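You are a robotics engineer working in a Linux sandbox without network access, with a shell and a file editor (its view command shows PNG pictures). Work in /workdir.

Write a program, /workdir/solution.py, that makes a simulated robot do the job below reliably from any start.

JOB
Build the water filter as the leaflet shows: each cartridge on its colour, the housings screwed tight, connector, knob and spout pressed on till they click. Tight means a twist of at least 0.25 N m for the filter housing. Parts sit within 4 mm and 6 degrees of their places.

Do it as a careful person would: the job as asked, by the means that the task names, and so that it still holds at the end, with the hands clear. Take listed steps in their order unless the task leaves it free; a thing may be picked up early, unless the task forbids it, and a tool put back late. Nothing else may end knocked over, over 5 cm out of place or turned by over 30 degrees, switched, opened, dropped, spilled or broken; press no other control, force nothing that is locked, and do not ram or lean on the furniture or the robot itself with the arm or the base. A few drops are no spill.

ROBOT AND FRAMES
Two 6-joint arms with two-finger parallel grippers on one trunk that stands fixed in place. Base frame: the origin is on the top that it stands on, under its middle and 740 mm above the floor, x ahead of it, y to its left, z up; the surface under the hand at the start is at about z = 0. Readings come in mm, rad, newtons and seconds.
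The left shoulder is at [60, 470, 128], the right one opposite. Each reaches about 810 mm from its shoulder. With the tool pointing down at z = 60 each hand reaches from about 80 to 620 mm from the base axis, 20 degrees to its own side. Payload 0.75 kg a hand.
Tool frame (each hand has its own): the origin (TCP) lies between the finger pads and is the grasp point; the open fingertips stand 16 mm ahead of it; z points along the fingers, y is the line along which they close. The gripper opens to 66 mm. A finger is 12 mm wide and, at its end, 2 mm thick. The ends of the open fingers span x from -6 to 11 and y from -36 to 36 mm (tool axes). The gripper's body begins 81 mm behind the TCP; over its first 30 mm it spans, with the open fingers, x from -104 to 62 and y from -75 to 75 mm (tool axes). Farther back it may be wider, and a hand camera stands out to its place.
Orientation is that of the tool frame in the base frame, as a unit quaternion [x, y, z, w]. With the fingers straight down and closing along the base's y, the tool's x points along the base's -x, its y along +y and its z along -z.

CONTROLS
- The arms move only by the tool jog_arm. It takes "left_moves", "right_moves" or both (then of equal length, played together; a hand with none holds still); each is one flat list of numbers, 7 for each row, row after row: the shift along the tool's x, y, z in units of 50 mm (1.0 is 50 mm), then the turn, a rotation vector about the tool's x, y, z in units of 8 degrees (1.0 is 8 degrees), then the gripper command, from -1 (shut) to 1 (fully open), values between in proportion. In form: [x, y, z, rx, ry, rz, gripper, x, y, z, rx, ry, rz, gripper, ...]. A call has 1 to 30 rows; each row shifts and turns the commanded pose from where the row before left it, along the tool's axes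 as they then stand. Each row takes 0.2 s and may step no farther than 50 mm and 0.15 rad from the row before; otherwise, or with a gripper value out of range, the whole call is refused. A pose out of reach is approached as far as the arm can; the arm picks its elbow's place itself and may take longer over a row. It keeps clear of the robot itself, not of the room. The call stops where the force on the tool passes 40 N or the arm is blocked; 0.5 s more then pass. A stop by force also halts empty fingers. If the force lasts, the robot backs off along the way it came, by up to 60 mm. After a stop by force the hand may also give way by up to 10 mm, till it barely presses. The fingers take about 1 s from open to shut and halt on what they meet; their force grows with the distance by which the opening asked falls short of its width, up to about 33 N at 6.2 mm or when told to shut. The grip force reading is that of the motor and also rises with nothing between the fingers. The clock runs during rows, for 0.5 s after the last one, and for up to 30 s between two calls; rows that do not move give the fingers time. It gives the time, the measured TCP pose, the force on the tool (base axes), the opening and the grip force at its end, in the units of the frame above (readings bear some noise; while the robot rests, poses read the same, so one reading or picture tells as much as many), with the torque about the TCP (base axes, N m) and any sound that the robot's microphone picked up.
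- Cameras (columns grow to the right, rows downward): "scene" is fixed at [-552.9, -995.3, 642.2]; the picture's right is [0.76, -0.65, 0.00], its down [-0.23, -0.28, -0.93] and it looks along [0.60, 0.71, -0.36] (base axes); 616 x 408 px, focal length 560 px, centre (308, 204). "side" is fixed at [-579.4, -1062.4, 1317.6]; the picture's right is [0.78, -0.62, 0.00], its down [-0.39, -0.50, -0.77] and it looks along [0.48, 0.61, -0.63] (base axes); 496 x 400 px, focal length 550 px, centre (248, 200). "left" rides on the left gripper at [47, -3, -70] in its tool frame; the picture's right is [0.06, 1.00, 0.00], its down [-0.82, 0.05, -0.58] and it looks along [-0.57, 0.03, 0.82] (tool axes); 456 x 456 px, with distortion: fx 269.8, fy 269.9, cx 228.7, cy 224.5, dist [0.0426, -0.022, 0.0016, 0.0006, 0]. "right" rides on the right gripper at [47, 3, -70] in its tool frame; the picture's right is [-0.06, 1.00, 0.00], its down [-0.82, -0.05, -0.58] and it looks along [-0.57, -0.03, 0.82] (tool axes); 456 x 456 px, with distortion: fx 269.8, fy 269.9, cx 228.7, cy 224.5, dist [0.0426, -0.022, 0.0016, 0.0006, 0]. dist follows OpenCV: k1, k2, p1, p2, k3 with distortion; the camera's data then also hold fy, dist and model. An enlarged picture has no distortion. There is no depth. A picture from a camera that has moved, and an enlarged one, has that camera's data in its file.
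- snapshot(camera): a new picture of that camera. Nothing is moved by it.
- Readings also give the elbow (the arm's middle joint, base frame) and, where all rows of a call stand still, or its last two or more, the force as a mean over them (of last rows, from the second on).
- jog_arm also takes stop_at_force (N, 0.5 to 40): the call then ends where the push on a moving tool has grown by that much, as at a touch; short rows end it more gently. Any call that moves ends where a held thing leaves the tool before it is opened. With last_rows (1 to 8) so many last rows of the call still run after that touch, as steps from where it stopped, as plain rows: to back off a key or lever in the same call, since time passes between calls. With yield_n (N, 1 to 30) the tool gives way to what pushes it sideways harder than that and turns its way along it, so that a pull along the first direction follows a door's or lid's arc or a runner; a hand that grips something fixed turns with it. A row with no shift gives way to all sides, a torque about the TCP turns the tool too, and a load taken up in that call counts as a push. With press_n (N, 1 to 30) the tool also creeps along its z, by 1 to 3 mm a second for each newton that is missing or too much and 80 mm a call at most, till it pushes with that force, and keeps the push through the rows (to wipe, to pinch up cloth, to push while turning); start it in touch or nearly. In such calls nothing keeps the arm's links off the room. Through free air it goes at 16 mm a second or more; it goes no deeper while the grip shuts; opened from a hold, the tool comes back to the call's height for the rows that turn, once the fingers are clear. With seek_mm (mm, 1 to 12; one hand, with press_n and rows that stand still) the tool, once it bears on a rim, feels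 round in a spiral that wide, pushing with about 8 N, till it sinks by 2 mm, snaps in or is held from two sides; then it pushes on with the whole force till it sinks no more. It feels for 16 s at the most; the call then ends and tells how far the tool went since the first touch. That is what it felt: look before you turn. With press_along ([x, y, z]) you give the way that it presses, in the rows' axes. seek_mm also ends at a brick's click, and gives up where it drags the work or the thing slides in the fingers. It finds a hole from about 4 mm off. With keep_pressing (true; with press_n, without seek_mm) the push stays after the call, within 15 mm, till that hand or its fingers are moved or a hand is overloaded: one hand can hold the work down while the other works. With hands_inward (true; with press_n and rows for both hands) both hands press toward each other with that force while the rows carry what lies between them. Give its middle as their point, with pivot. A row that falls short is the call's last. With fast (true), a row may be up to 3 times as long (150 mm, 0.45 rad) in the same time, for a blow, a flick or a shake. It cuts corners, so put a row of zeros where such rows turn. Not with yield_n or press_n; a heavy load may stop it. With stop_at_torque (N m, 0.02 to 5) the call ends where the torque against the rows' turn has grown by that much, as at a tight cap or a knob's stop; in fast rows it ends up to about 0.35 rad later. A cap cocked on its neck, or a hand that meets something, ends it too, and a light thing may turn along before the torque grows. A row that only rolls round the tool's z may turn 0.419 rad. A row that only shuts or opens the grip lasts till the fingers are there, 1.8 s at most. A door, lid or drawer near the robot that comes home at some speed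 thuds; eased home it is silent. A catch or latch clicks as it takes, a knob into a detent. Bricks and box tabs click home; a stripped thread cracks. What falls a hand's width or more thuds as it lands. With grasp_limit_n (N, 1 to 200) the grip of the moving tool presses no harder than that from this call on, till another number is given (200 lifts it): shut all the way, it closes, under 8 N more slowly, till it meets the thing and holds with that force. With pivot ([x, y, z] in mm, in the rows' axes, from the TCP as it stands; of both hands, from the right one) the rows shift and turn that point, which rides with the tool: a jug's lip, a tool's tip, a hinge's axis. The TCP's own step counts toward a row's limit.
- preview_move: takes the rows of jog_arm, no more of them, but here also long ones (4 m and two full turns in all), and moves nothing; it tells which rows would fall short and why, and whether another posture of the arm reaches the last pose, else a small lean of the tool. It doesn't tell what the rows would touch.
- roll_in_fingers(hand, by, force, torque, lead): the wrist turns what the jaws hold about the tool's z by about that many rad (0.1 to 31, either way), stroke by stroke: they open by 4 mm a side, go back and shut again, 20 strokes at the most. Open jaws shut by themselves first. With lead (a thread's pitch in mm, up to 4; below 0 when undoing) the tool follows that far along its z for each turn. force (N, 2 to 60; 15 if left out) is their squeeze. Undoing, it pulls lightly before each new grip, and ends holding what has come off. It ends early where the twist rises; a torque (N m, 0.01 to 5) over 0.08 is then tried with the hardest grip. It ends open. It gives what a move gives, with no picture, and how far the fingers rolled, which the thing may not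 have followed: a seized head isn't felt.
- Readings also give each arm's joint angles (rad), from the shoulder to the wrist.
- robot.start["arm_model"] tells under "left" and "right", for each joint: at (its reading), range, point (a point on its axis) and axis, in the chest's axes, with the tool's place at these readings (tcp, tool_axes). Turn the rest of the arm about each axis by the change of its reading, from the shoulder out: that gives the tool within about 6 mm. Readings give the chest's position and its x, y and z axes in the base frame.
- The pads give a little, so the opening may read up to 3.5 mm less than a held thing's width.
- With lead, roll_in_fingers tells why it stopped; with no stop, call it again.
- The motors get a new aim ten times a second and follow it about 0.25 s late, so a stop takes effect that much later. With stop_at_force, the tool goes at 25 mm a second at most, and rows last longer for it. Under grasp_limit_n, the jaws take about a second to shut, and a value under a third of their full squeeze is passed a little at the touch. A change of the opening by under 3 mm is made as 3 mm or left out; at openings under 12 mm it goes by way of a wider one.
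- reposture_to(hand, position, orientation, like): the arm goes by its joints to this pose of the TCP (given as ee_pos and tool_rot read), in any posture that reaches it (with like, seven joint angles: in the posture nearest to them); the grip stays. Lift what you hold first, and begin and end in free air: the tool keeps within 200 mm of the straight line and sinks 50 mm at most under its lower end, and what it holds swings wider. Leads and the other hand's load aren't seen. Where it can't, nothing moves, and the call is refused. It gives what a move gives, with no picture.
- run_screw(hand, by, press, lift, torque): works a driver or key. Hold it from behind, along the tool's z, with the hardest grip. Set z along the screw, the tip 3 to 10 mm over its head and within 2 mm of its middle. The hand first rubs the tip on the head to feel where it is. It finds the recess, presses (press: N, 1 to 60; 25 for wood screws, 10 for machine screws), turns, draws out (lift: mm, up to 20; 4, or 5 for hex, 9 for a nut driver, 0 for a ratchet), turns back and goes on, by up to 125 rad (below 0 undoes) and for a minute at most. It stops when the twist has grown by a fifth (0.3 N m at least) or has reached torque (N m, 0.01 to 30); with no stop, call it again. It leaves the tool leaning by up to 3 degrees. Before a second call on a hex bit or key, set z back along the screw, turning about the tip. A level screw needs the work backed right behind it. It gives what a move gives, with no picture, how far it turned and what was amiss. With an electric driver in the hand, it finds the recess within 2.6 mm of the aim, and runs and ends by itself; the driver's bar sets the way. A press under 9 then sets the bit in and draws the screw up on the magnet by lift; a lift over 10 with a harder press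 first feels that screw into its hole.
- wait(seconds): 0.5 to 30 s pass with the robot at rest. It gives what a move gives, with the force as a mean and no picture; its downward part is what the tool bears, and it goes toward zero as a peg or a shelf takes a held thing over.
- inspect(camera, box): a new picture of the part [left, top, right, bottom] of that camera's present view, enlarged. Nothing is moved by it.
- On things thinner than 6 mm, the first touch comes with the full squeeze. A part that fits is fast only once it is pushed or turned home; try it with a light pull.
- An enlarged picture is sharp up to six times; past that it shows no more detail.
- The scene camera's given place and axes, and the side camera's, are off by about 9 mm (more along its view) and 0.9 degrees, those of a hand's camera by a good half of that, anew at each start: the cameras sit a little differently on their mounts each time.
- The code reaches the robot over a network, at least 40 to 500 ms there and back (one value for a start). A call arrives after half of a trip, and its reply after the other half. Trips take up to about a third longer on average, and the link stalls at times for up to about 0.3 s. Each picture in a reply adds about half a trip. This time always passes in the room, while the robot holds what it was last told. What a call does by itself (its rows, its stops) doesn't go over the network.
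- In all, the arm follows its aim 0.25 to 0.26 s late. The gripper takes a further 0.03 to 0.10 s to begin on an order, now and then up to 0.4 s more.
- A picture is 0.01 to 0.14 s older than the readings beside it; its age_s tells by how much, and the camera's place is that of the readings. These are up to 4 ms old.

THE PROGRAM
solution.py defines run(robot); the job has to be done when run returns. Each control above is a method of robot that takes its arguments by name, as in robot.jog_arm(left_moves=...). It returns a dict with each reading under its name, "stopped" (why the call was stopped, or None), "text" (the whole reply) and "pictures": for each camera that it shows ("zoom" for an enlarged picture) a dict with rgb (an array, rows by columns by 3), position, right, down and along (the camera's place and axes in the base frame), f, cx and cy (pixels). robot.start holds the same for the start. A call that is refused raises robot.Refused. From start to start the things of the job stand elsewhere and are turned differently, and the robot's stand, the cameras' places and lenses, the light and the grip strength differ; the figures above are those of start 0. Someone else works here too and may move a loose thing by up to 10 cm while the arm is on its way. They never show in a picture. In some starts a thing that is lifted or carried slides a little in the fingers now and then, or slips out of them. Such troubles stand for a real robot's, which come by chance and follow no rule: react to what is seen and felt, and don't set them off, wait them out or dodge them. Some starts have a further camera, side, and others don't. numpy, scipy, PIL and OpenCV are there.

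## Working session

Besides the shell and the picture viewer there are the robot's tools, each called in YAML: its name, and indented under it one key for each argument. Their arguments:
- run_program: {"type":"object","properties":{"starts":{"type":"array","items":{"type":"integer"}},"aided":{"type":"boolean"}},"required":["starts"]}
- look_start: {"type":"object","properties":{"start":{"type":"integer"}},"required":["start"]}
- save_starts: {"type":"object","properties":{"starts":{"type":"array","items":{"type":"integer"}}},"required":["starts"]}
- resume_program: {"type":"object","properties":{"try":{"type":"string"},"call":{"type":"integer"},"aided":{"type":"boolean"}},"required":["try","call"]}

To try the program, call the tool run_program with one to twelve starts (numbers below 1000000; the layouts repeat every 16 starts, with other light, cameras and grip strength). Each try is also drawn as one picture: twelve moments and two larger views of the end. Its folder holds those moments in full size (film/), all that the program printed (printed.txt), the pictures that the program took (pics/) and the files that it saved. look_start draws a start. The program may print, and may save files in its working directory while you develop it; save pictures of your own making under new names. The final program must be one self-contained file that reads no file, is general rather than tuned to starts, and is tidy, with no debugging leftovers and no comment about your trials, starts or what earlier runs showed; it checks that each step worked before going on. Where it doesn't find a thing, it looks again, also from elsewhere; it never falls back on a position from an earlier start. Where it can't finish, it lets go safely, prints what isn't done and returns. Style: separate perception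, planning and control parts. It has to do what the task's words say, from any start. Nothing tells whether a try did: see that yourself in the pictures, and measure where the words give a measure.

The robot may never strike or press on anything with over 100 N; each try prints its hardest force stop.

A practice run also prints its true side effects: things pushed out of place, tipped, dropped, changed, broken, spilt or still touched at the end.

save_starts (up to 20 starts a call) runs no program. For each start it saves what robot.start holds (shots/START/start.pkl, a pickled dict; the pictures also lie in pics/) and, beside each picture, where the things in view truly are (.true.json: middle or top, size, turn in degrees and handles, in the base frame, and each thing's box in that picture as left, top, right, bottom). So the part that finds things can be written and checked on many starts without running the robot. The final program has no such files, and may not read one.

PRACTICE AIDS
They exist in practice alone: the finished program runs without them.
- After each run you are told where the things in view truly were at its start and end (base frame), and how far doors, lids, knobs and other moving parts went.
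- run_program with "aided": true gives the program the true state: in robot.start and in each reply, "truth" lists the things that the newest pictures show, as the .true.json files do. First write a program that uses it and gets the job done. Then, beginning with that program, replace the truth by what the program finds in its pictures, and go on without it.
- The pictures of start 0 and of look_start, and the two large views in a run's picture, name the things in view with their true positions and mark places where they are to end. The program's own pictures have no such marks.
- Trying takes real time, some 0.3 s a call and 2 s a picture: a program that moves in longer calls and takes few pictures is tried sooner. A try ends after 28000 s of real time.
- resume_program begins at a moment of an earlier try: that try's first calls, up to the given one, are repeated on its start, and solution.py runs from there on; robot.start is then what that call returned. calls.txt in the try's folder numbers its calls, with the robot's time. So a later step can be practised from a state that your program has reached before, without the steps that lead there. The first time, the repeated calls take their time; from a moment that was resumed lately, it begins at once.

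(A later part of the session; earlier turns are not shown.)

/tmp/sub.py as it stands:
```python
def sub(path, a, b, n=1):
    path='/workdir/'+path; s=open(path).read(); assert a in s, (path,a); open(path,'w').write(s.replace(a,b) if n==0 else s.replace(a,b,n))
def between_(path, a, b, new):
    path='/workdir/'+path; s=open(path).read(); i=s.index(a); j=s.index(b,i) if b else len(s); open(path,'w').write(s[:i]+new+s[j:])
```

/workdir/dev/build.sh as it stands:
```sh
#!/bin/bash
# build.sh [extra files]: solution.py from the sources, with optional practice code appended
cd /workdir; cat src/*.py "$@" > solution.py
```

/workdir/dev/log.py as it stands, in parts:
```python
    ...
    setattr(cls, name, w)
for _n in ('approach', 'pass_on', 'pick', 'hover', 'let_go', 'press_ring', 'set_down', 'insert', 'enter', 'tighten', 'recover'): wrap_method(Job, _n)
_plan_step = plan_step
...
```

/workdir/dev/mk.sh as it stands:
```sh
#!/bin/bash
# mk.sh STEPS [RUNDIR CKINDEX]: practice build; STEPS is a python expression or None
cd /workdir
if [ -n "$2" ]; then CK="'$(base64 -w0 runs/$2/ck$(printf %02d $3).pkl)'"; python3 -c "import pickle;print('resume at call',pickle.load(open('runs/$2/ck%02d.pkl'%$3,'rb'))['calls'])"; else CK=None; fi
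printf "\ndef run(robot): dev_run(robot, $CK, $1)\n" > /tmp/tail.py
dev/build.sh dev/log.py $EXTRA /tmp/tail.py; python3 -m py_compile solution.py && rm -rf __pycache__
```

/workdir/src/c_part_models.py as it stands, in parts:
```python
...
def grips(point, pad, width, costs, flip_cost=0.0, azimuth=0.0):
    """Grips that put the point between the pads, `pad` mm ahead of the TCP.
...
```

```bash
cd /workdir; python3 - <<'E'
exec(open('/tmp/sub.py').read())
between_('src/c_part_models.py','NOZZLE_GRIPS =','SPOUT_LANDMARKS =','''NOZZLE_GRIPS = [grip for x, azimuth in ((63, 0), (-63, 180))
                for grip in grips((x, 0, 138), 9, 10, {90: 0, 65: 0, 40: 0}, None, azimuth)]
''')
E
grep -a -B22 -A25 "don't get around" runs/055_start82/trace.txt | cut -c1-200; echo; grep -a '^!' runs/055_start91/trace.txt | head -40 | cut -c1-200
```

```text
      782 adv2.0 left1.7 off4.0 tw1.6 push7(10) lag1.0 lat4 w54.7
!   enter True left 1.7 push 7 call 782
  > let_go 782
      785 adv8.0 left84.8 off1.8 tw0.6 push-10(4) lag12.0 lat6 w65.8
      786 adv8.2 left80.6 off6.6 tw1.0 push-9(5) lag16.0 lat11 w65.8
      787 adv11.5 left70.5 off1.7 tw0.3 push-9(5) lag17.4 lat5 w65.8
      788 adv19.6 left49.2 off3.5 tw0.2 push1(6) lag15.6 lat2 w65.8
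      789 adv36.6 left11.8 off3.4 tw0.5 push-1(4) lag14.9 lat1 w65.8
      790 adv11.8 left-0.9 off1.5 tw0.3 push-1(4) lag14.0 lat1 w65.8
   view #85 vs reading [-0.85, -0.37, -0.29]
   track_base #85 True 0.44/0.53/98 d[-0.   0.6  0.2] r[ 0.  0. -0.] at [312.7 136.2  29.1] TRUE [304. 135.  29.] y-91 t0 z[0.0, 58.0]
!   seated #85 True 0.36 vs 0.35 [ 2.2  1.5 -0.1] [-0.7 -3.8  0. ] TRUE [307.  80. 101.] y-76 t3 z[48.0, 154.0]
  > tighten 791
   view #86 vs reading [-0.27, 0.44, -0.33]
   track_base #86 True 0.53/0.59/82 0.41/0.60/88 d[-0.2 -8.4 -0.7] r[-0.7 -0.4 -0.1] at [312.3 128.2  28.4] TRUE [304. 135.  29.] y-91 t0 z[0.0, 58.0]
      795 adv12.0 left55.6 off2.2 tw0.3 push-11(3) lag-2.4 lat2 w65.9
      796 adv12.0 left40.2 off1.4 tw0.4 push-0(3) lag-5.8 lat1 w65.9
      797 adv4.0 left36.7 off1.4 tw0.3 push-0(3) lag-5.3 lat1 w65.9
      798 adv2.1 left36.2 off0.4 tw0.3 push1(3) lag-3.8 lat1 w65.9
      799 adv1.7 left33.7 off0.2 tw0.3 push-1(2) lag-4.6 lat0 w65.9
      800 adv8.0 left26.9 off2.9 tw0.5 push4(7) lag-3.4 lat1 w65.9
      801 adv8.0 left26.7 off4.0 tw1.2 push13(15) lag4.5 lat3 w65.9
! TROUBLE filter housing: the fingers don't get around it call 801
  > recover 801
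      803 adv7.0 left44.8 off3.2 tw0.7 push-17(-3) lag2.4 lat6 w65.9
      804 adv7.2 left43.0 off5.1 tw1.4 push-12(2) lag7.8 lat7 w65.9
      805 adv8.6 left37.9 off4.4 tw0.9 push-11(3) lag11.3 lat6 w65.9
      806 adv12.7 left28.7 off1.1 tw0.8 push-11(3) lag14.7 lat3 w65.9
      807 adv20.0 left12.3 off1.3 tw0.5 push0(3) lag18.3 lat1 w65.9
      808 adv12.3 left1.7 off0.5 tw0.4 push1(4) lag20.1 lat2 w65.9
  > tighten 808
   view #87 vs reading [-0.03, 0.22, -0.19]
   track_base #87 True 0.70/0.64/78 0.74/0.64/82 d[ 0.1 -0.5 -1.1] r[ 0.3  0.1 -0.1] at [312.5 127.5  27.4] TRUE [304. 135.  29.] y-91 t0 z[0.0, 58.0]
      811 adv12.0 left55.3 off1.5 tw0.4 push-12(2) lag-4.1 lat2 w65.9
      812 adv12.0 left44.6 off0.6 tw0.3 push0(3) lag-2.8 lat1 w65.9
      813 adv6.4 left38.0 off0.7 tw0.3 push0(3) lag-3.0 lat0 w65.9
      814 adv2.8 left34.5 off0.7 tw0.4 push0(3) lag-3.7 lat1 w65.9
      815 adv1.5 left32.4 off0.8 tw0.4 push-0(2) lag-4.3 lat0 w65.9
      816 adv8.0 left25.1 off0.8 tw0.4 push-1(2) lag-3.6 lat0 w65.9
      817 adv8.0 left17.7 off0.9 tw0.4 push1(4) lag-3.0 lat1 w65.9
      818 adv8.0 left9.6 off1.0 tw0.3 push0(3) lag-3.2 lat0 w65.9
      819 adv5.3 left4.2 off1.0 tw0.4 push0(3) lag-3.3 lat1 w65.9
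      820 adv2.3 left1.7 off0.6 tw0.5 push-1(2) lag-3.4 lat1 w65.9
      821 adv1.5 left-0.5 off0.7 tw0.1 push-0(3) lag-4.1 lat2 w65.9
      822 roll to -2.80 pace 0.40 q6 -2.79 twist 0.03 f[0.1 0.6 0.1] at [310.3  63.1 134. ] w65.9
      824 roll to 0.00 pace 0.30 q6 -0.01 twist 0.03 f[ 0.3 -1.  -0.6] at [310.   63.3 132.9] w55.0
      826 roll to 2.80 pace 0.30 q6 2.79 twist 0.07 f[ 1.3 -2.7  0.4] at [309.8  63.3 131.4] w55.0
      829 roll to -2.80 pace 0.40 q6 -2.79 twist 0.02 f[ 0.1 -0.7  0.3] at [310.3  63.9 130.7] w65.9

! surveyed 427s missing [] base [375.7 155.5] 80
! STEP 0 call 69 t 157 real 427
!  plan sealing ring at [415. 405.] L slope 90 cost 6.4   
!   picked w4.9 grip 28.1
!   enter True left -0.2 push 2 call 113
!   seated #35 False 0.69 vs 0.83 [-0.  -0.2  7.6] [-6.8 17.  -0.9] TRUE [367. 138.  46.] y112 t20 z[30.0, 62.0]
!   seated #35 False 0.68 vs 0.78 [0.1 0.1 8.7] [-20.   -1.9   1.2] TRUE [367. 138.  46.] y112 t20 z[30.0, 62.0]
!   seated #39 True 0.76 vs 0.80 [-0.3 -0.9 -2.5] [-2.4 -0.1 -0.3] TRUE [369. 137.  37.] y113 t0 z[34.0, 39.0]
! STEP 1 call 155 t 245 real 542
!  plan sealing ring at [235. 419.] L slope 90 cost 6.6   
!   picked w4.8 grip 27.9
!   enter True left -3.7 push 0 call 201
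!   seated #44 False 0.83 vs 0.82 [-0.8  0.   5.3] [-1.4  6.8  0. ] TRUE [354.  54.  44.] y75 t15 z[34.0, 55.0]
!   seated #44 False 0.73 vs 0.77 [-0.6 -0.1  7. ] [ 1.1 15.3  0.2] TRUE [354.  54.  44.] y75 t15 z[34.0, 55.0]
!   seated #48 True 0.70 vs 0.75 [-0.6  0.1 -1.3] [ 1.6 -2.5 -0.1] TRUE [353.  53.  37.] y74 t0 z[34.0, 39.0]
! STEP 2 call 242 t 328 real 622
!  plan sealing ring at [325. 412.] L slope 90 cost 6.6   
!   picked w4.8 grip 27.5
!   STOPPED jog_arm stopped in row 1 (left hand): the held thing left the tool; the commanded pose is now the measured one call 270
! TROUBLE sealing ring: the left arm stopped: stopped in row 1 (left hand): the held thing left the tool; the commanded pose is now the measured one call 270
!   seated #67 False 0.00 vs 0.00 TRUE [382. 221.  37.] y146 t0 z[34.0, 39.0]
!   seated #68 True 0.70 vs 0.53 [-0.5 -0.2 -1.3] [ 0.7  0.1 -0. ] TRUE [382. 221.  37.] y146 t0 z[34.0, 39.0]
!   seated #69 True 0.68 vs 0.59 [-0.5 -0.1 -1.1] [ 1.3 -0.2 -0. ] TRUE [382. 221.  37.] y146 t0 z[34.0, 39.0]
! STEP 3 call 309 t 422 real 708
!  plan carbon cartridge at [246. 504.] L slope 90 cost 0.3   
!   picked w34.5 grip 28.3
!   enter True left -2.2 push 12 call 364
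!   seated #74 True 0.71 vs 0.26 [-0.2  0.2 -1.2] [ 0.4  0.  -0. ] TRUE [368. 137.  82.] y-94 t0 z[34.0, 129.0]
! STEP 4 call 373 t 475 real 763
!  plan sediment cartridge at [529. 459.] L slope 90 cost 0.3   
!   picked w34.2 grip 27.6
!   enter True left -1.7 push 10 call 439
!   seated #79 True 0.62 vs 0.18 [-0.5  0.7 -1.2] [0.9 0.3 0. ] TRUE [354.  53.  82.] y33 t0 z[34.0, 129.0]
! STEP 5 call 447 t 536 real 830
!  plan mineral cartridge at [175. 607.] L slope 90 cost 0.3   
!   picked w34.3 grip 27.8
!   enter True left -2.3 push 10 call 503
!   seated #84 True 0.55 vs 0.24 [-0.5 -0.  -1.2] [0.1 0.2 0. ] TRUE [382. 221.  82.] y-147 t0 z[34.0, 129.0]
! STEP 6 call 511 t 592 real 890
!  plan filter housing at [213. -91.] L slope 30 cost 0.7 f  
```

```bash
cd /workdir; sed -i "s/'tighten', 'recover')/'tighten', 'straighten', 'recover')/" dev/log.py; dev/mk.sh None
```

```text
(no output)
```

run_program:
  starts: [96,97,98,99,100,101,102,103,104,105,109,110]
  aided: true

```text
start 96: the program ran to its end; ended at 1629 s after 1442 calls; force stops 0; side effects: none; picture: runs/059_start96/film.png
truly, at the start (base frame, mm): filter base middle [147.0, 206.0, 29.0], turned 28.0 degrees; sealing ring middle [269.0, 399.0, 17.0], turned -91.0 degrees; sediment cartridge middle [238.0, 536.0, 48.0], turned 106.0 degrees; sealing ring middle [359.0, 397.0, 17.0], turned -91.0 degrees; carbon cartridge middle [190.0, 375.0, 48.0], turned -101.0 degrees; sealing ring middle [449.0, 395.0, 17.0], turned -91.0 degrees; mineral cartridge middle [499.0, 523.0, 48.0], turned 85.0 degrees; filter housing middle [141.0, -276.0, 28.0], turned 56.0 degrees; filter housing middle [233.0, 10.0, 28.0], turned 174.0 degrees; filter housing middle [308.0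, -140.0, 28.0], turned 174.0 degrees; hose connector middle [466.0, 70.0, 10.0], turned 80.0 degrees; flow knob middle [130.0, -153.0, 11.0], turned -31.0 degrees; filter spout middle [430.0, -269.0, 85.0], turned -19.0 degrees; valve shroud middle [370.0, -495.0, 14.0], turned -90.0 degrees; valve shroud middle [370.0, -400.0, 14.0], turned -90.0 degrees; blue cross handle middle [265.0, -505.0, 14.0], turned -30.0 degrees
truly, at the end (base frame, mm): filter base middle [147.0, 207.0, 29.0], turned 27.0 degrees; sealing ring middle [204.0, 236.0, 37.0], turned 89.0 degrees; sediment cartridge middle [54.0, 159.0, 82.0], turned -78.0 degrees; sealing ring middle [54.0, 159.0, 37.0], turned -51.0 degrees; carbon cartridge middle [128.0, 197.0, 82.0], turned -149.0 degrees; sealing ring middle [129.0, 197.0, 37.0], turned -62.0 degrees; mineral cartridge middle [205.0, 237.0, 82.0], turned -37.0 degrees; filter housing middle [204.0, 237.0, 90.0], turned 148.0 degrees; filter housing middle [129.0, 198.0, 90.0], turned -70.0 degrees; filter housing middle [53.0, 159.0, 90.0], turned -70.0 degrees; hose connector middle [-2.0, 130.0, 61.0], turned -100.0 degrees; flow knob middle [278.0, 248.0, 51.0], turned -80.0 degrees; filter spout middle [295.0, 271.0, 116.0], turned 26.0 degrees; blue cross handle middle [265.0, -505.0, 14.0], turned -30.0 degrees; valve shroud middle [370.0, -495.0, 14.0], turned -90.0 degrees; red cross handle middle [265.0, -405.0, 14.0], turned -70.0 degrees
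DONE calls 1440 real 2709

start 97: the program ran to its end; ended at 1486 s after 1123 calls; force stops 0; side effects: none; picture: runs/059_start97/film.png
truly, at the start (base frame, mm): filter base middle [295.0, -50.0, 29.0], turned -90.0 degrees; sealing ring middle [171.0, 287.0, 17.0], turned -105.0 degrees; sediment cartridge middle [437.0, 168.0, 48.0], turned 62.0 degrees; sealing ring middle [258.0, 264.0, 17.0], turned -105.0 degrees; carbon cartridge middle [199.0, 411.0, 48.0], turned -20.0 degrees; sealing ring middle [345.0, 240.0, 17.0], turned -105.0 degrees; mineral cartridge middle [162.0, 17.0, 48.0], turned 79.0 degrees; filter housing middle [411.0, -209.0, 28.0], turned 127.0 degrees; filter housing middle [101.0, -170.0, 28.0], turned 165.0 degrees; filter housing middle [513.0, -409.0, 28.0], turned -176.0 degrees; hose connector middle [260.0, -320.0, 10.0], turned 161.0 degrees; flow knob middle [155.0, -328.0, 11.0], turned 45.0 degrees; filter spout middle [385.0, -392.0, 85.0], turned -25.0 degrees; spout holder middle [355.0, -362.0, 13.0], turned -85.0 degrees; filter leaflet middle [589.0, 6.0, 133.0], turned -90.0 degrees; ribbed board middle [258.0, 264.0, 7.0], turned -105.0 degrees
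truly, at the end (base frame, mm): filter base middle [294.0, -51.0, 29.0], turned -90.0 degrees; sealing ring middle [294.0, -115.0, 37.0], turned -43.0 degrees; sediment cartridge middle [293.0, 55.0, 82.0], turned -27.0 degrees; sealing ring middle [293.0, -31.0, 37.0], turned -121.0 degrees; carbon cartridge middle [293.0, -32.0, 82.0], turned -50.0 degrees; sealing ring middle [294.0, 55.0, 37.0], turned 15.0 degrees; mineral cartridge middle [294.0, -115.0, 82.0], turned 79.0 degrees; filter housing middle [293.0, 54.0, 90.0], turned 173.0 degrees; filter housing middle [294.0, -31.0, 90.0], turned -172.0 degrees; filter housing middle [294.0, -116.0, 90.0], turned -51.0 degrees; hose connector middle [293.0, 116.0, 61.0], turned -75.0 degrees; flow knob middle [270.0, -186.0, 51.0], turned 41.0 degrees; filter spout middle [283.0, -213.0, 116.0], turned -90.0 degrees; red cross handle middle [265.0, -605.0, 14.0], turned -70.0 degrees; blue cross handle middle [265.0, -705.0, 14.0], turned -30.0 degrees; valve shroud middle [370.0, -600.0, 14.0], turned -90.0 degrees
flow knob: it can't be made out from close by
DONE calls 1121 real 2458

start 98: the program ran to its end; ended at 1299 s after 1152 calls; force stops 0; side effects: none; picture: runs/059_start98/film.png
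truly, at the start (base frame, mm): filter base middle [305.0, 135.0, 29.0], turned -91.0 degrees; sealing ring middle [254.0, 406.0, 17.0], turned -91.0 degrees; sediment cartridge middle [433.0, 301.0, 48.0], turned 149.0 degrees; sealing ring middle [344.0, 404.0, 17.0], turned -91.0 degrees; carbon cartridge middle [136.0, 337.0, 48.0], turned -63.0 degrees; sealing ring middle [434.0, 403.0, 17.0], turned -91.0 degrees; mineral cartridge middle [295.0, 511.0, 48.0], turned 149.0 degrees; filter housing middle [90.0, -292.0, 28.0], turned -5.0 degrees; filter housing middle [252.0, -118.0, 28.0], turned 179.0 degrees; filter housing middle [441.0, 132.0, 28.0], turned 58.0 degrees; hose connector middle [456.0, -20.0, 10.0], turned 131.0 degrees; flow knob middle [114.0, -72.0, 11.0], turned -108.0 degrees; filter spout middle [356.0, -307.0, 85.0], turned -37.0 degrees; ribbed board middle [344.0, 404.0, 7.0], turned -91.0 degrees; spout holder middle [333.0, -273.0, 13.0], turned -97.0 degrees; filter leaflet middle [613.0, 165.0, 133.0], turned -89.0 degrees
truly, at the end (base frame, mm): filter base middle [304.0, 134.0, 29.0], turned -91.0 degrees; sealing ring middle [303.0, 69.0, 37.0], turned -57.0 degrees; sediment cartridge middle [307.0, 240.0, 82.0], turned -168.0 degrees; sealing ring middle [306.0, 240.0, 37.0], turned 43.0 degrees; carbon cartridge middle [304.0, 154.0, 82.0], turned -20.0 degrees; sealing ring middle [304.0, 154.0, 37.0], turned -65.0 degrees; mineral cartridge middle [304.0, 68.0, 82.0], turned 133.0 degrees; filter housing middle [304.0, 69.0, 90.0], turned -167.0 degrees; filter housing middle [306.0, 239.0, 90.0], turned 36.0 degrees; filter housing middle [305.0, 154.0, 90.0], turned 172.0 degrees; hose connector middle [307.0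, 302.0, 61.0], turned 58.0 degrees; flow knob middle [278.0, -1.0, 51.0], turned -64.0 degrees; filter spout middle [291.0, -28.0, 116.0], turned -91.0 degrees; blue cross handle middle [265.0, -505.0, 14.0], turned -30.0 degrees; valve shroud middle [370.0, -495.0, 14.0], turned -90.0 degrees; red cross handle middle [265.0, -405.0, 14.0], turned -70.0 degrees
filter housing: it has gone from its place
hose connector: no hand can take it from there to its place
DONE calls 1150 real 2266

start 99: the program ran to its end; ended at 1420 s after 1092 calls; force stops 0; side effects: none; picture: runs/059_start99/film.png
truly, at the start (base frame, mm): filter base middle [295.0, 50.0, 29.0], turned -90.0 degrees; sealing ring middle [184.0, 354.0, 17.0], turned -93.0 degrees; sediment cartridge middle [458.0, 473.0, 48.0], turned 139.0 degrees; sealing ring middle [274.0, 350.0, 17.0], turned -93.0 degrees; carbon cartridge middle [131.0, 250.0, 48.0], turned 101.0 degrees; sealing ring middle [364.0, 345.0, 17.0], turned -93.0 degrees; mineral cartridge middle [446.0, 275.0, 48.0], turned 49.0 degrees; filter housing middle [233.0, -371.0, 28.0], turned -117.0 degrees; filter housing middle [446.0, -166.0, 28.0], turned 78.0 degrees; filter housing middle [430.0, 106.0, 28.0], turned 121.0 degrees; hose connector middle [209.0, -84.0, 10.0], turned 137.0 degrees; flow knob middle [457.0, -64.0, 11.0], turned -126.0 degrees; filter spout middle [504.0, -369.0, 85.0], turned -41.0 degrees; ribbed board middle [274.0, 350.0, 7.0], turned -93.0 degrees; filter leaflet middle [609.0, 50.0, 133.0], turned -90.0 degrees; spout holder middle [483.0, -333.0, 13.0], turned -101.0 degrees
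truly, at the end (base frame, mm): filter base middle [292.0, 50.0, 29.0], turned -91.0 degrees; sealing ring middle [291.0, -14.0, 37.0], turned 78.0 degrees; sediment cartridge middle [294.0, 155.0, 82.0], turned 4.0 degrees; sealing ring middle [294.0, 155.0, 37.0], turned -67.0 degrees; carbon cartridge middle [292.0, 71.0, 82.0], turned 146.0 degrees; sealing ring middle [293.0, 69.0, 37.0], turned -65.0 degrees; mineral cartridge middle [291.0, -16.0, 82.0], turned -27.0 degrees; filter housing middle [291.0, -15.0, 90.0], turned -68.0 degrees; filter housing middle [293.0, 155.0, 90.0], turned -24.0 degrees; filter housing middle [292.0, 70.0, 90.0], turned 173.0 degrees; hose connector middle [294.0, 217.0, 61.0], turned 45.0 degrees; flow knob middle [266.0, -85.0, 51.0], turned 84.0 degrees; filter spout middle [279.0, -112.0, 116.0], turned -90.0 degrees; blue cross handle middle [265.0, -605.0, 14.0], turned -30.0 degrees; red cross handle middle [265.0, -505.0, 14.0], turned -70.0 degrees; valve shroud middle [370.0, -595.0, 14.0], turned -90.0 degrees
DONE calls 1090 real 2369

start 100: the program ran to its end; ended at 1358 s after 1078 calls; force stops 0; side effects: none; picture: runs/059_start100/film.png
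truly, at the start (base frame, mm): filter base middle [229.0, 16.0, 29.0], turned -92.0 degrees; sealing ring middle [139.0, 297.0, 17.0], turned -90.0 degrees; sediment cartridge middle [286.0, 429.0, 48.0], turned -148.0 degrees; sealing ring middle [229.0, 296.0, 17.0], turned -90.0 degrees; carbon cartridge middle [373.0, 195.0, 48.0], turned 48.0 degrees; sealing ring middle [319.0, 295.0, 17.0], turned -90.0 degrees; mineral cartridge middle [347.0, 105.0, 48.0], turned 16.0 degrees; filter housing middle [227.0, -268.0, 28.0], turned -24.0 degrees; filter housing middle [243.0, -390.0, 28.0], turned 167.0 degrees; filter housing middle [79.0, -208.0, 28.0], turned 142.0 degrees; hose connector middle [325.0, -49.0, 10.0], turned -135.0 degrees; flow knob middle [324.0, -129.0, 11.0], turned -109.0 degrees; filter spout middle [421.0, -422.0, 85.0], turned -45.0 degrees; spout holder middle [403.0, -385.0, 13.0], turned -105.0 degrees; filter leaflet middle [559.0, -51.0, 133.0], turned -92.0 degrees; ribbed board middle [229.0, 296.0, 7.0], turned -90.0 degrees
truly, at the end (base frame, mm): filter base middle [229.0, 17.0, 29.0], turned -92.0 degrees; sealing ring middle [227.0, -48.0, 37.0], turned -32.0 degrees; sediment cartridge middle [233.0, 122.0, 82.0], turned -176.0 degrees; sealing ring middle [229.0, 36.0, 37.0], turned -60.0 degrees; carbon cartridge middle [230.0, 36.0, 82.0], turned 22.0 degrees; sealing ring middle [233.0, 122.0, 37.0], turned 31.0 degrees; mineral cartridge middle [227.0, -48.0, 82.0], turned 75.0 degrees; filter housing middle [230.0, 37.0, 90.0], turned -100.0 degrees; filter housing middle [227.0, -48.0, 90.0], turned -159.0 degrees; filter housing middle [233.0, 122.0, 90.0], turned -10.0 degrees; hose connector middle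 [235.0, 184.0, 61.0], turned -7.0 degrees; flow knob middle [200.0, -117.0, 51.0], turned -65.0 degrees; filter spout middle [212.0, -145.0, 116.0], turned -92.0 degrees; blue cross handle middle [215.0, -655.0, 14.0], turned -30.0 degrees; valve shroud middle [320.0, -645.0, 14.0], turned -90.0 degrees; red cross handle middle [215.0, -555.0, 14.0], turned -70.0 degrees
DONE calls 1076 real 2411

start 101: the program ran to its end; ended at 1388 s after 1195 calls; force stops 0; side effects: none; picture: runs/059_start101/film.png
truly, at the start (base frame, mm): filter base middle [238.0, 85.0, 29.0], turned 48.0 degrees; sealing ring middle [262.0, 341.0, 17.0], turned -98.0 degrees; sediment cartridge middle [210.0, 469.0, 48.0], turned 15.0 degrees; sealing ring middle [351.0, 328.0, 17.0], turned -98.0 degrees; carbon cartridge middle [460.0, 81.0, 48.0], turned 82.0 degrees; sealing ring middle [440.0, 315.0, 17.0], turned -98.0 degrees; mineral cartridge middle [148.0, 316.0, 48.0], turned 38.0 degrees; filter housing middle [247.0, -386.0, 28.0], turned -150.0 degrees; filter housing middle [384.0, -185.0, 28.0], turned 20.0 degrees; filter housing middle [189.0, -168.0, 28.0], turned -96.0 degrees; hose connector middle [460.0, -311.0, 10.0], turned -59.0 degrees; flow knob middle [468.0, -381.0, 11.0], turned -42.0 degrees; filter spout middle [322.0, -324.0, 85.0], turned -30.0 degrees; ribbed board middle [351.0, 328.0, 7.0], turned -98.0 degrees; filter leaflet middle [611.0, 47.0, 133.0], turned -91.0 degrees; spout holder middle [295.0, -292.0, 13.0], turned -89.0 degrees
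truly, at the end (base frame, mm): filter base middle [237.0, 86.0, 29.0], turned 48.0 degrees; sealing ring middle [224.0, 72.0, 37.0], turned 115.0 degrees; sediment cartridge middle [166.0, 8.0, 82.0], turned 33.0 degrees; sealing ring middle [281.0, 135.0, 37.0], turned 176.0 degrees; carbon cartridge middle [223.0, 71.0, 82.0], turned 69.0 degrees; sealing ring middle [166.0, 9.0, 37.0], turned -128.0 degrees; mineral cartridge middle [281.0, 135.0, 82.0], turned -20.0 degrees; filter housing middle [166.0, 9.0, 90.0], turned -30.0 degrees; filter housing middle [281.0, 134.0, 90.0], turned -79.0 degrees; filter housing middle [223.0, 72.0, 90.0], turned -48.0 degrees; hose connector middle [124.0, -37.0, 61.0], turned -75.0 degrees; flow knob middle [346.0, 170.0, 51.0], turned -130.0 degrees; filter spout middle [354.0, 198.0, 116.0], turned 46.0 degrees; blue cross handle middle [265.0, -605.0, 14.0], turned -30.0 degrees; valve shroud middle [370.0, -595.0, 14.0], turned -90.0 degrees; red cross handle middle [265.0, -505.0, 14.0], turned -70.0 degrees
DONE calls 1193 real 2452

start 102: the program ran to its end; ended at 1843 s after 1156 calls; force stops 0; side effects: none; picture: runs/059_start102/film.png
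truly, at the start (base frame, mm): filter base middle [312.0, 49.0, 29.0], turned -94.0 degrees; sealing ring middle [269.0, 300.0, 17.0], turned -90.0 degrees; sediment cartridge middle [180.0, 370.0, 48.0], turned -119.0 degrees; sealing ring middle [359.0, 299.0, 17.0], turned -90.0 degrees; carbon cartridge middle [306.0, 398.0, 48.0], turned -52.0 degrees; sealing ring middle [449.0, 298.0, 17.0], turned -90.0 degrees; mineral cartridge middle [374.0, 435.0, 48.0], turned 59.0 degrees; filter housing middle [106.0, -252.0, 28.0], turned -17.0 degrees; filter housing middle [141.0, -47.0, 28.0], turned -105.0 degrees; filter housing middle [428.0, -298.0, 28.0], turned 29.0 degrees; hose connector middle [353.0, -232.0, 10.0], turned 2.0 degrees; flow knob middle [431.0, 37.0, 11.0], turned 101.0 degrees; filter spout middle [319.0, -308.0, 85.0], turned -35.0 degrees; ribbed board middle [359.0, 299.0, 7.0], turned -90.0 degrees; spout holder middle [295.0, -274.0, 13.0], turned -95.0 degrees; filter leaflet middle [606.0, 91.0, 133.0], turned -89.0 degrees
truly, at the end (base frame, mm): filter base middle [312.0, 49.0, 29.0], turned -94.0 degrees; sealing ring middle [307.0, -16.0, 37.0], turned 27.0 degrees; sediment cartridge middle [319.0, 154.0, 82.0], turned -152.0 degrees; sealing ring middle [319.0, 153.0, 37.0], turned 160.0 degrees; carbon cartridge middle [313.0, 68.0, 82.0], turned -117.0 degrees; sealing ring middle [313.0, 68.0, 37.0], turned 116.0 degrees; mineral cartridge middle [308.0, -16.0, 82.0], turned -111.0 degrees; filter housing middle [314.0, 69.0, 90.0], turned -176.0 degrees; filter housing middle [308.0, -16.0, 90.0], turned -55.0 degrees; filter housing middle [319.0, 154.0, 90.0], turned -48.0 degrees; hose connector middle [323.0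, 215.0, 61.0], turned 72.0 degrees; flow knob middle [279.0, -84.0, 51.0], turned 98.0 degrees; filter spout middle [290.0, -112.0, 116.0], turned -94.0 degrees; blue cross handle middle [265.0, -605.0, 14.0], turned -30.0 degrees; valve shroud middle [370.0, -595.0, 14.0], turned -90.0 degrees; red cross handle middle [265.0, -505.0, 14.0], turned -70.0 degrees
solution.py:602: RuntimeWarning: invalid value encountered in cast
  cv2.fillConvexPoly(fingers, cv2.convexHull(self.project(corners).round().astype(np.int32)), 1)
  r = _umath_linalg.det(a, signature=signature)
sealing ring: SVD did not converge
sealing ring: SVD did not converge
sealing ring: SVD did not converge
sealing ring: SVD did not converge
sealing ring: SVD did not converge
DONE calls 1154 real 2918

start 103: the program ran to its end; ended at 1533 s after 1135 calls; force stops 0; side effects: none; picture: runs/059_start103/film.png
truly, at the start (base frame, mm): filter base middle [277.0, 73.0, 29.0], turned -91.0 degrees; sealing ring middle [219.0, 320.0, 17.0], turned -88.0 degrees; sediment cartridge middle [426.0, 185.0, 48.0], turned -62.0 degrees; sealing ring middle [309.0, 323.0, 17.0], turned -88.0 degrees; carbon cartridge middle [325.0, 453.0, 48.0], turned -66.0 degrees; sealing ring middle [399.0, 326.0, 17.0], turned -88.0 degrees; mineral cartridge middle [239.0, 400.0, 48.0], turned -166.0 degrees; filter housing middle [392.0, -128.0, 28.0], turned 56.0 degrees; filter housing middle [384.0, 61.0, 28.0], turned -81.0 degrees; filter housing middle [529.0, -132.0, 28.0], turned 171.0 degrees; hose connector middle [372.0, -202.0, 10.0], turned 150.0 degrees; flow knob middle [192.0, -323.0, 11.0], turned 2.0 degrees; filter spout middle [379.0, -327.0, 85.0], turned -34.0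 degrees; ribbed board middle [309.0, 323.0, 7.0], turned -88.0 degrees; filter leaflet middle [578.0, 163.0, 133.0], turned -92.0 degrees; spout holder middle [354.0, -294.0, 13.0], turned -93.0 degrees
truly, at the end (base frame, mm): filter base middle [274.0, 74.0, 29.0], turned -90.0 degrees; sealing ring middle [274.0, 9.0, 37.0], turned 15.0 degrees; sediment cartridge middle [275.0, 180.0, 82.0], turned -151.0 degrees; sealing ring middle [274.0, 179.0, 37.0], turned -23.0 degrees; carbon cartridge middle [275.0, 95.0, 82.0], turned 170.0 degrees; sealing ring middle [275.0, 95.0, 37.0], turned -58.0 degrees; mineral cartridge middle [275.0, 10.0, 82.0], turned -91.0 degrees; filter housing middle [275.0, 179.0, 90.0], turned -20.0 degrees; filter housing middle [274.0, 94.0, 90.0], turned 173.0 degrees; filter housing middle [274.0, 9.0, 90.0], turned -68.0 degrees; hose connector middle [275.0, 242.0, 62.0], turned -99.0 degrees; flow knob middle [250.0, -61.0, 51.0], turned 31.0 degrees; filter spout middle [263.0, -88.0, 116.0], turned -90.0 degrees; blue cross handle middle [265.0, -605.0, 14.0], turned -30.0 degrees; red cross handle middle [265.0, -505.0, 14.0], turned -70.0 degrees; valve shroud middle [370.0, -595.0, 14.0], turned -90.0 degrees
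filter housing: it can't be made out from close by
filter housing: it isn't where it was
DONE calls 1133 real 2530

start 104: the program ran to its end; ended at 1586 s after 1153 calls; force stops 0; side effects: none; picture: runs/059_start104/film.png
truly, at the start (base frame, mm): filter base middle [275.0, -35.0, 29.0], turned -90.0 degrees; sealing ring middle [315.0, 235.0, 17.0], turned -92.0 degrees; sediment cartridge middle [369.0, 24.0, 48.0], turned -137.0 degrees; sealing ring middle [404.0, 232.0, 17.0], turned -92.0 degrees; carbon cartridge middle [334.0, 339.0, 48.0], turned -42.0 degrees; sealing ring middle [494.0, 230.0, 17.0], turned -92.0 degrees; mineral cartridge middle [462.0, 37.0, 48.0], turned 52.0 degrees; filter housing middle [230.0, -432.0, 28.0], turned 90.0 degrees; filter housing middle [431.0, -211.0, 28.0], turned 156.0 degrees; filter housing middle [428.0, -73.0, 28.0], turned 154.0 degrees; hose connector middle [186.0, -201.0, 10.0], turned -97.0 degrees; flow knob middle [123.0, -238.0, 11.0], turned -83.0 degrees; filter spout middle [478.0, -480.0, 85.0], turned -57.0 degrees; ribbed board middle [404.0, 232.0, 7.0], turned -92.0 degrees; filter leaflet middle [613.0, -38.0, 133.0], turned -91.0 degrees; spout holder middle [468.0, -440.0, 13.0], turned -116.0 degrees
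truly, at the end (base frame, mm): filter base middle [276.0, -36.0, 29.0], turned -90.0 degrees; sealing ring middle [277.0, -17.0, 37.0], turned 88.0 degrees; sediment cartridge middle [276.0, 70.0, 82.0], turned -33.0 degrees; sealing ring middle [277.0, -102.0, 37.0], turned -78.0 degrees; carbon cartridge middle [277.0, -16.0, 82.0], turned -57.0 degrees; sealing ring middle [276.0, 69.0, 37.0], turned 55.0 degrees; mineral cartridge middle [277.0, -101.0, 82.0], turned -9.0 degrees; filter housing middle [276.0, -101.0, 90.0], turned -6.0 degrees; filter housing middle [276.0, -16.0, 90.0], turned 168.0 degrees; filter housing middle [276.0, 69.0, 90.0], turned -54.0 degrees; hose connector middle [275.0, 131.0, 61.0], turned -133.0 degrees; flow knob middle [252.0, -171.0, 51.0], turned -128.0 degrees; filter spout middle [265.0, -198.0, 116.0], turned -89.0 degrees; red cross handle middle [265.0, -605.0, 14.0], turned -70.0 degrees; blue cross handle middle [265.0, -705.0, 14.0], turned -30.0 degrees; valve shroud middle [370.0, -600.0, 14.0], turned -90.0 degrees
filter housing: it isn't where it was
filter housing: it has gone from its place
filter housing: the base isn't to be seen
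DONE calls 1151 real 2576

start 105: the program ran to its end; ended at 1453 s after 1158 calls; force stops 0; side effects: none; picture: runs/059_start105/film.png
truly, at the start (base frame, mm): filter base middle [211.0, 67.0, 29.0], turned -121.0 degrees; sealing ring middle [226.0, 325.0, 17.0], turned -85.0 degrees; sediment cartridge middle [528.0, 416.0, 48.0], turned -67.0 degrees; sealing ring middle [316.0, 332.0, 17.0], turned -85.0 degrees; carbon cartridge middle [418.0, 423.0, 48.0], turned 58.0 degrees; sealing ring middle [406.0, 340.0, 17.0], turned -85.0 degrees; mineral cartridge middle [293.0, 453.0, 48.0], turned -151.0 degrees; filter housing middle [387.0, -414.0, 28.0], turned 156.0 degrees; filter housing middle [201.0, -201.0, 28.0], turned 132.0 degrees; filter housing middle [164.0, -336.0, 28.0], turned 130.0 degrees; hose connector middle [491.0, -270.0, 10.0], turned 76.0 degrees; flow knob middle [444.0, -29.0, 11.0], turned -30.0 degrees; filter spout middle [384.0, -317.0, 85.0], turned -22.0 degrees; filter leaflet middle [594.0, 25.0, 133.0], turned -88.0 degrees; ribbed board middle [316.0, 332.0, 7.0], turned -85.0 degrees; spout holder middle [353.0, -290.0, 13.0], turned -82.0 degrees
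truly, at the end (base frame, mm): filter base middle [212.0, 67.0, 29.0], turned -121.0 degrees; sealing ring middle [266.0, 158.0, 37.0], turned 147.0 degrees; sediment cartridge middle [267.0, 156.0, 82.0], turned -53.0 degrees; sealing ring middle [179.0, 12.0, 37.0], turned -11.0 degrees; carbon cartridge middle [222.0, 85.0, 82.0], turned -47.0 degrees; sealing ring middle [222.0, 83.0, 37.0], turned -64.0 degrees; mineral cartridge middle [179.0, 11.0, 82.0], turned 179.0 degrees; filter housing middle [266.0, 157.0, 90.0], turned 6.0 degrees; filter housing middle [222.0, 84.0, 90.0], turned -55.0 degrees; filter housing middle [179.0, 11.0, 90.0], turned -67.0 degrees; hose connector middle [298.0, 210.0, 61.0], turned -12.0 degrees; flow knob middle [122.0, -37.0, 51.0], turned -15.0 degrees; filter spout middle [119.0, -66.0, 116.0], turned -122.0 degrees; blue cross handle middle [265.0, -605.0, 14.0], turned -30.0 degrees; valve shroud middle [370.0, -595.0, 14.0], turned -90.0 degrees; red cross handle middle [265.0, -505.0, 14.0], turned -70.0 degrees
DONE calls 1155 real 2554

start 109: the program ran to its end; ended at 1376 s after 1127 calls; force stops 0; side effects: none; picture: runs/059_start109/film.png
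truly, at the start (base frame, mm): filter base middle [278.0, -20.0, 29.0], turned -87.0 degrees; sealing ring middle [159.0, 254.0, 17.0], turned -96.0 degrees; sediment cartridge middle [397.0, 448.0, 48.0], turned -103.0 degrees; sealing ring middle [248.0, 244.0, 17.0], turned -96.0 degrees; carbon cartridge middle [246.0, 420.0, 48.0], turned -170.0 degrees; sealing ring middle [338.0, 234.0, 17.0], turned -96.0 degrees; mineral cartridge middle [167.0, 376.0, 48.0], turned 95.0 degrees; filter housing middle [468.0, -291.0, 28.0], turned -134.0 degrees; filter housing middle [105.0, -306.0, 28.0], turned 20.0 degrees; filter housing middle [116.0, -138.0, 28.0], turned 179.0 degrees; hose connector middle [380.0, -94.0, 10.0], turned -149.0 degrees; flow knob middle [232.0, -443.0, 11.0], turned 103.0 degrees; filter spout middle [327.0, -325.0, 85.0], turned -19.0 degrees; ribbed board middle [248.0, 244.0, 7.0], turned -96.0 degrees; filter leaflet middle [559.0, 42.0, 133.0], turned -91.0 degrees; spout holder middle [295.0, -299.0, 13.0], turned -79.0 degrees
truly, at the end (base frame, mm): filter base middle [275.0, -17.0, 29.0], turned -87.0 degrees; sealing ring middle [274.0, 3.0, 37.0], turned -93.0 degrees; sediment cartridge middle [269.0, 89.0, 82.0], turned 125.0 degrees; sealing ring middle [278.0, -82.0, 37.0], turned -65.0 degrees; carbon cartridge middle [274.0, 3.0, 82.0], turned 59.0 degrees; sealing ring middle [268.0, 88.0, 37.0], turned 115.0 degrees; mineral cartridge middle [280.0, -81.0, 82.0], turned -144.0 degrees; filter housing middle [274.0, 3.0, 90.0], turned -131.0 degrees; filter housing middle [279.0, -81.0, 90.0], turned -48.0 degrees; filter housing middle [269.0, 88.0, 90.0], turned 177.0 degrees; hose connector middle [266.0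, 150.0, 61.0], turned 44.0 degrees; flow knob middle [259.0, -153.0, 51.0], turned -59.0 degrees; filter spout middle [274.0, -180.0, 116.0], turned -85.0 degrees; blue cross handle middle [215.0, -655.0, 14.0], turned -30.0 degrees; valve shroud middle [320.0, -645.0, 14.0], turned -90.0 degrees; red cross handle middle [215.0, -555.0, 14.0], turned -70.0 degrees
filter housing: no hand can take it from there to its place
DONE calls 1125 real 2408

start 110: the program ran to its end; ended at 1663 s after 1131 calls; force stops 0; side effects: none; picture: runs/059_start110/film.png
truly, at the start (base frame, mm): filter base middle [153.0, -58.0, 29.0], turned 96.0 degrees; sealing ring middle [166.0, 224.0, 17.0], turned -72.0 degrees; sediment cartridge middle [363.0, 104.0, 48.0], turned -2.0 degrees; sealing ring middle [252.0, 252.0, 17.0], turned -72.0 degrees; carbon cartridge middle [474.0, 366.0, 48.0], turned -19.0 degrees; sealing ring middle [337.0, 281.0, 17.0], turned -72.0 degrees; mineral cartridge middle [312.0, 415.0, 48.0], turned 107.0 degrees; filter housing middle [311.0, -256.0, 28.0], turned -76.0 degrees; filter housing middle [430.0, -130.0, 28.0], turned -7.0 degrees; filter housing middle [335.0, -38.0, 28.0], turned 144.0 degrees; hose connector middle [401.0, -398.0, 10.0], turned -110.0 degrees; flow knob middle [387.0, -212.0, 11.0], turned 87.0 degrees; filter spout middle [478.0, -469.0, 85.0], turned -11.0 degrees; ribbed board middle [252.0, 252.0, 7.0], turned -72.0 degrees; filter leaflet middle [609.0, -38.0, 133.0], turned -88.0 degrees; spout holder middle [443.0, -448.0, 13.0], turned -71.0 degrees
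truly, at the end (base frame, mm): filter base middle [153.0, -58.0, 29.0], turned 96.0 degrees; sealing ring middle [147.0, 6.0, 37.0], turned -47.0 degrees; sediment cartridge middle [164.0, -164.0, 82.0], turned -24.0 degrees; sealing ring middle [164.0, -163.0, 37.0], turned 66.0 degrees; carbon cartridge middle [155.0, -78.0, 82.0], turned -78.0 degrees; sealing ring middle [155.0, -79.0, 37.0], turned -17.0 degrees; mineral cartridge middle [147.0, 5.0, 82.0], turned 69.0 degrees; filter housing middle [163.0, -163.0, 90.0], turned -31.0 degrees; filter housing middle [147.0, 6.0, 90.0], turned -60.0 degrees; filter housing middle [155.0, -78.0, 90.0], turned -155.0 degrees; hose connector middle [169.0, -225.0, 61.0], turned 47.0 degrees; flow knob middle [164.0, 78.0, 51.0], turned -86.0 degrees; filter spout middle [149.0, 103.0, 116.0], turned 94.0 degrees; red cross handle middle [265.0, -605.0, 14.0], turned -70.0 degrees; blue cross handle middle [265.0, -705.0, 14.0], turned -30.0 degrees; valve shroud middle [370.0, -600.0, 14.0], turned -90.0 degrees
filter housing: it has gone from its place
DONE calls 1129 real 2785
```

```bash
cd /workdir; grep -a -h FINAL runs/059*/trace.txt | cut -c1-250; echo; grep -a '^!' runs/059_start102/trace.txt | head -30 | cut -c1-200; grep -a -B25 -m1 "SVD" runs/059_start102/trace.txt | cut -c1-200
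```

```text
! FINAL base [229.0, 17.0, 29.0] -92.0 housing [-20.   0.  90.] y-8 t0; housing [65.  0. 90.] y-67 t0; housing [-105.    0.   90.] y82 t0; connector [-167.    0.   61.] y85 t1; knob [135. -24.  51.] y27 t0; spout [162. -11. 116.] y0 t0
! FINAL base [237.0, 86.0, 29.0] 48.0 housing [-105.    1.   90.] y-78 t0; housing [65. -1. 90.] y-127 t0; housing [-20.   1.  90.] y-96 t0; connector [-167.    2.   61.] y-123 t1; knob [135. -25.  51.] y-178 t0; spout [162. -12. 116.] y-2 t0
! FINAL base [312.0, 49.0, 29.0] -94.0 housing [-20.   1.  90.] y-82 t0; housing [65.  1. 90.] y39 t0; housing [-105.   -0.   90.] y46 t0; connector [-166.   -1.   61.] y166 t0; knob [135. -24.  51.] y-168 t0; spout [162. -11. 116.] y0 t0
! FINAL base [274.0, 74.0, 29.0] -90.0 housing [-105.    1.   90.] y70 t0; housing [-20.   0.  90.] y-97 t0; housing [65.  0. 90.] y22 t0; connector [-168.    1.   62.] y-9 t1; knob [135. -24.  51.] y121 t0; spout [162. -11. 116.] y0 t0
! FINAL base [276.0, -36.0, 29.0] -90.0 housing [65.  0. 90.] y84 t0; housing [-20.   0.  90.] y-102 t0; housing [-105.    0.   90.] y36 t0; connector [-167.   -1.   61.] y-43 t1; knob [135. -24.  51.] y-38 t0; spout [162. -11. 116.] y1 t0
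! FINAL base [212.0, 67.0, 29.0] -121.0 housing [-105.   -0.   90.] y127 t0; housing [-20.  -0.  90.] y66 t0; housing [65.  1. 90.] y54 t0; connector [-167.    0.   61.] y109 t0; knob [135. -24.  51.] y106 t0; spout [162. -11. 116.] y-1 t0
! FINAL base [275.0, -17.0, 29.0] -87.0 housing [-20.   0.  90.] y-44 t0; housing [64.  1. 90.] y39 t0; housing [-105.   -0.   90.] y-96 t0; connector [-167.   -0.   61.] y131 t0; knob [135. -23.  51.] y28 t0; spout [163. -10. 116.] y2 t0
! FINAL base [153.0, -58.0, 29.0] 96.0 housing [-105.    1.   90.] y-127 t0; housing [64. -1. 90.] y-156 t0; housing [-20.   0.  90.] y109 t0; connector [-168.    2.   61.] y-49 t0; knob [134. -25.  51.] y178 t0; spout [161. -13. 116.] y-2 t0
! FINAL base [147.0, 207.0, 29.0] 27.0 housing [64.  1. 90.] y121 t0; housing [-20.   0.  90.] y-97 t0; housing [-106.   -0.   90.] y-97 t0; connector [-168.   -1.   61.] y-127 t0; knob [135. -23.  51.] y-107 t0; spout [161. -10. 116.] y-1 t0
! FINAL base [294.0, -51.0, 29.0] -90.0 housing [-105.   -1.   90.] y-97 t0; housing [-20.   0.  90.] y-82 t0; housing [65.  0. 90.] y39 t0; connector [-167.   -1.   61.] y15 t0; knob [135. -24.  51.] y131 t0; spout [162. -11. 116.] y0 t0
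! FINAL base [304.0, 134.0, 29.0] -91.0 housing [65.  1. 90.] y-76 t0; housing [-105.    0.   90.] y127 t0; housing [-20.   1.  90.] y-97 t0; connector [-168.    0.   61.] y149 t2; knob [135. -24.  51.] y27 t0; spout [162. -10. 116.] y0 t0
! FINAL base [292.0, 50.0, 29.0] -91.0 housing [65.  0. 90.] y23 t0; housing [-105.   -1.   90.] y67 t0; housing [-20.  -0.  90.] y-96 t0; connector [-167.   -1.   61.] y136 t1; knob [135. -24.  51.] y175 t0; spout [162. -10. 116.] y1 t0

! surveyed 511s missing [] base [313.9  47.7] -94
! STEP 0 call 69 t 186 real 511
!  plan sealing ring at [452. 297.] L slope 90 cost 6.3   
!   picked w5.1 grip 32.5
!   enter True left -1.8 push -0 call 115
!   seated #35 True 0.75 vs 0.80 [ 0.8 -0.1 -3.1] [-3.4 -3.7  0.6] TRUE [313.  68.  37.] y116 t0 z[34.0, 39.0]
! STEP 1 call 123 t 276 real 652
!  plan sealing ring at [362. 298.] L slope 90 cost 6.4   
!   picked w5.1 grip 33.1
!   enter True left -1.0 push 1 call 166
!   seated #40 True 0.82 vs 0.84 [ 0.2  0.6 -3.1] [-1.3 -0.8  0. ] TRUE [319. 153.  37.] y160 t0 z[34.0, 39.0]
! STEP 2 call 174 t 351 real 733
!  plan sealing ring at [272. 299.] L slope 90 cost 6.6   
!   picked w5.1 grip 33.2
!   enter True left 0.5 push -1 call 218
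! TROUBLE sealing ring: SVD did not converge call 225
! TROUBLE sealing ring: SVD did not converge call 227
! TROUBLE sealing ring: SVD did not converge call 229
! TROUBLE sealing ring: SVD did not converge call 231
! TROUBLE sealing ring: SVD did not converge call 233
!   seated #45 False 0.85 vs 0.85 [ 0.3 -0.7  4.8] [-5.9 -3.4 -0. ] TRUE [308. -16.  44.] y27 t12 z[35.0, 52.0]
!   seated #45 False 0.83 vs 0.82 [ 0.2 -0.5  6.2] [-11.5  -7.    0. ] TRUE [308. -16.  44.] y27 t12 z[35.0, 52.0]
!   seated #49 False 0.80 vs 0.84 [-0.1 -0.8 -1.5] [-2.6 -4.3 -0.4] TRUE [307. -17.  37.] y27 t0 z[34.0, 39.0]
!   seated #49 True 0.80 vs 0.82 [-0.1 -0.7 -1.5] [-0.8 -2.8 -0. ] TRUE [307. -17.  37.] y27 t0 z[34.0, 39.0]
! STEP 3 call 272 t 493 real 876
!  plan carbon cartridge at [310. 398.] L slope 90 cost 0.3   
!   picked w34.7 grip 33.0
!   enter True left -2.0 push 11 call 334
!   seated #55 True 0.77 vs 0.23 [ 0.3 -0.  -1.4] [-0.2 -0.   0. ] TRUE [313.  68.  82.] y-117 t0 z[34.0, 129.0]
! STEP 4 call 342 t 582 real 992
      204 adv2.2 left16.7 off1.4 tw0.3 push1(1) lag-6.5 lat9 w5.1
   view #44 vs reading [0.83, 0.6, 0.24]
   track_base #44 True 0.71/0.82/185 d[-0.2 -0.3 -0.4] r[-0.2  0.3 -0. ] at [313.6  47.6  29.1] TRUE [312.  49.  29.] y-94 t0 z[0.0, 58.0]
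   track_load #44 True 0.91/0.00/100 d[ 0.  -0.1  0. ] r[0.2 0.5 0. ] at [308.2 -15.9  69.6] TRUE [307. -15.  71.] y26 t8 z[64.0, 78.0]
  > enter 205
      206 adv2.5 left14.3 off0.7 tw0.7 push2(4) lag-6.4 lat3 w5.1
      207 adv2.5 left10.9 off0.7 tw0.1 push0(3) lag-7.3 lat1 w5.1
      208 adv2.1 left6.8 off0.9 tw0.3 push-1(2) lag-9.3 lat2 w5.1
      209 adv0.0 left6.6 off0.9 tw0.4 push-3(-0) lag-9.5 lat8 w5.1
      210 adv0.0 left6.6 off0.9 tw0.4 push-3(-0) lag-9.5 lat9 w5.1
      211 adv0.0 left6.6 off0.8 tw0.4 push-2(0) lag-9.5 lat8 w5.1
      212 adv0.0 left7.1 off0.3 tw0.4 push-4(-1) lag-9.0 lat10 w5.1
      213 adv2.0 left7.1 off0.3 tw0.2 push-2(0) lag-7.0 lat3 w5.1
      214 adv2.0 left6.9 off1.1 tw0.3 push0(3) lag-5.2 lat2 w5.1
      215 adv2.0 left3.9 off0.3 tw0.2 push-0(2) lag-6.2 lat0 w5.1
      216 adv2.0 left1.1 off0.4 tw0.2 push-0(3) lag-7.0 lat2 w5.1
      217 adv1.5 left0.9 off0.3 tw0.2 push-2(0) lag-5.7 lat7 w5.1
      218 adv1.5 left0.5 off0.4 tw0.3 push-1(1) lag-4.6 lat6 w5.1
!   enter True left 0.5 push -1 call 218
  > let_go 218
      220 adv8.0 left79.9 off0.9 tw0.4 push-11(3) lag7.8 lat10 w23.0
      221 adv12.1 left68.8 off1.1 tw0.4 push-11(3) lag8.8 lat9 w23.0
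      222 adv20.9 left44.8 off1.0 tw0.3 push0(4) lag5.7 lat1 w23.0
      223 adv40.2 left4.9 off2.4 tw0.2 push-0(3) lag6.1 lat1 w23.0
      224 adv4.9 left-1.1 off0.9 tw0.3 push-2(1) lag5.0 lat5 w23.0
! TROUBLE sealing ring: SVD did not converge call 225
```

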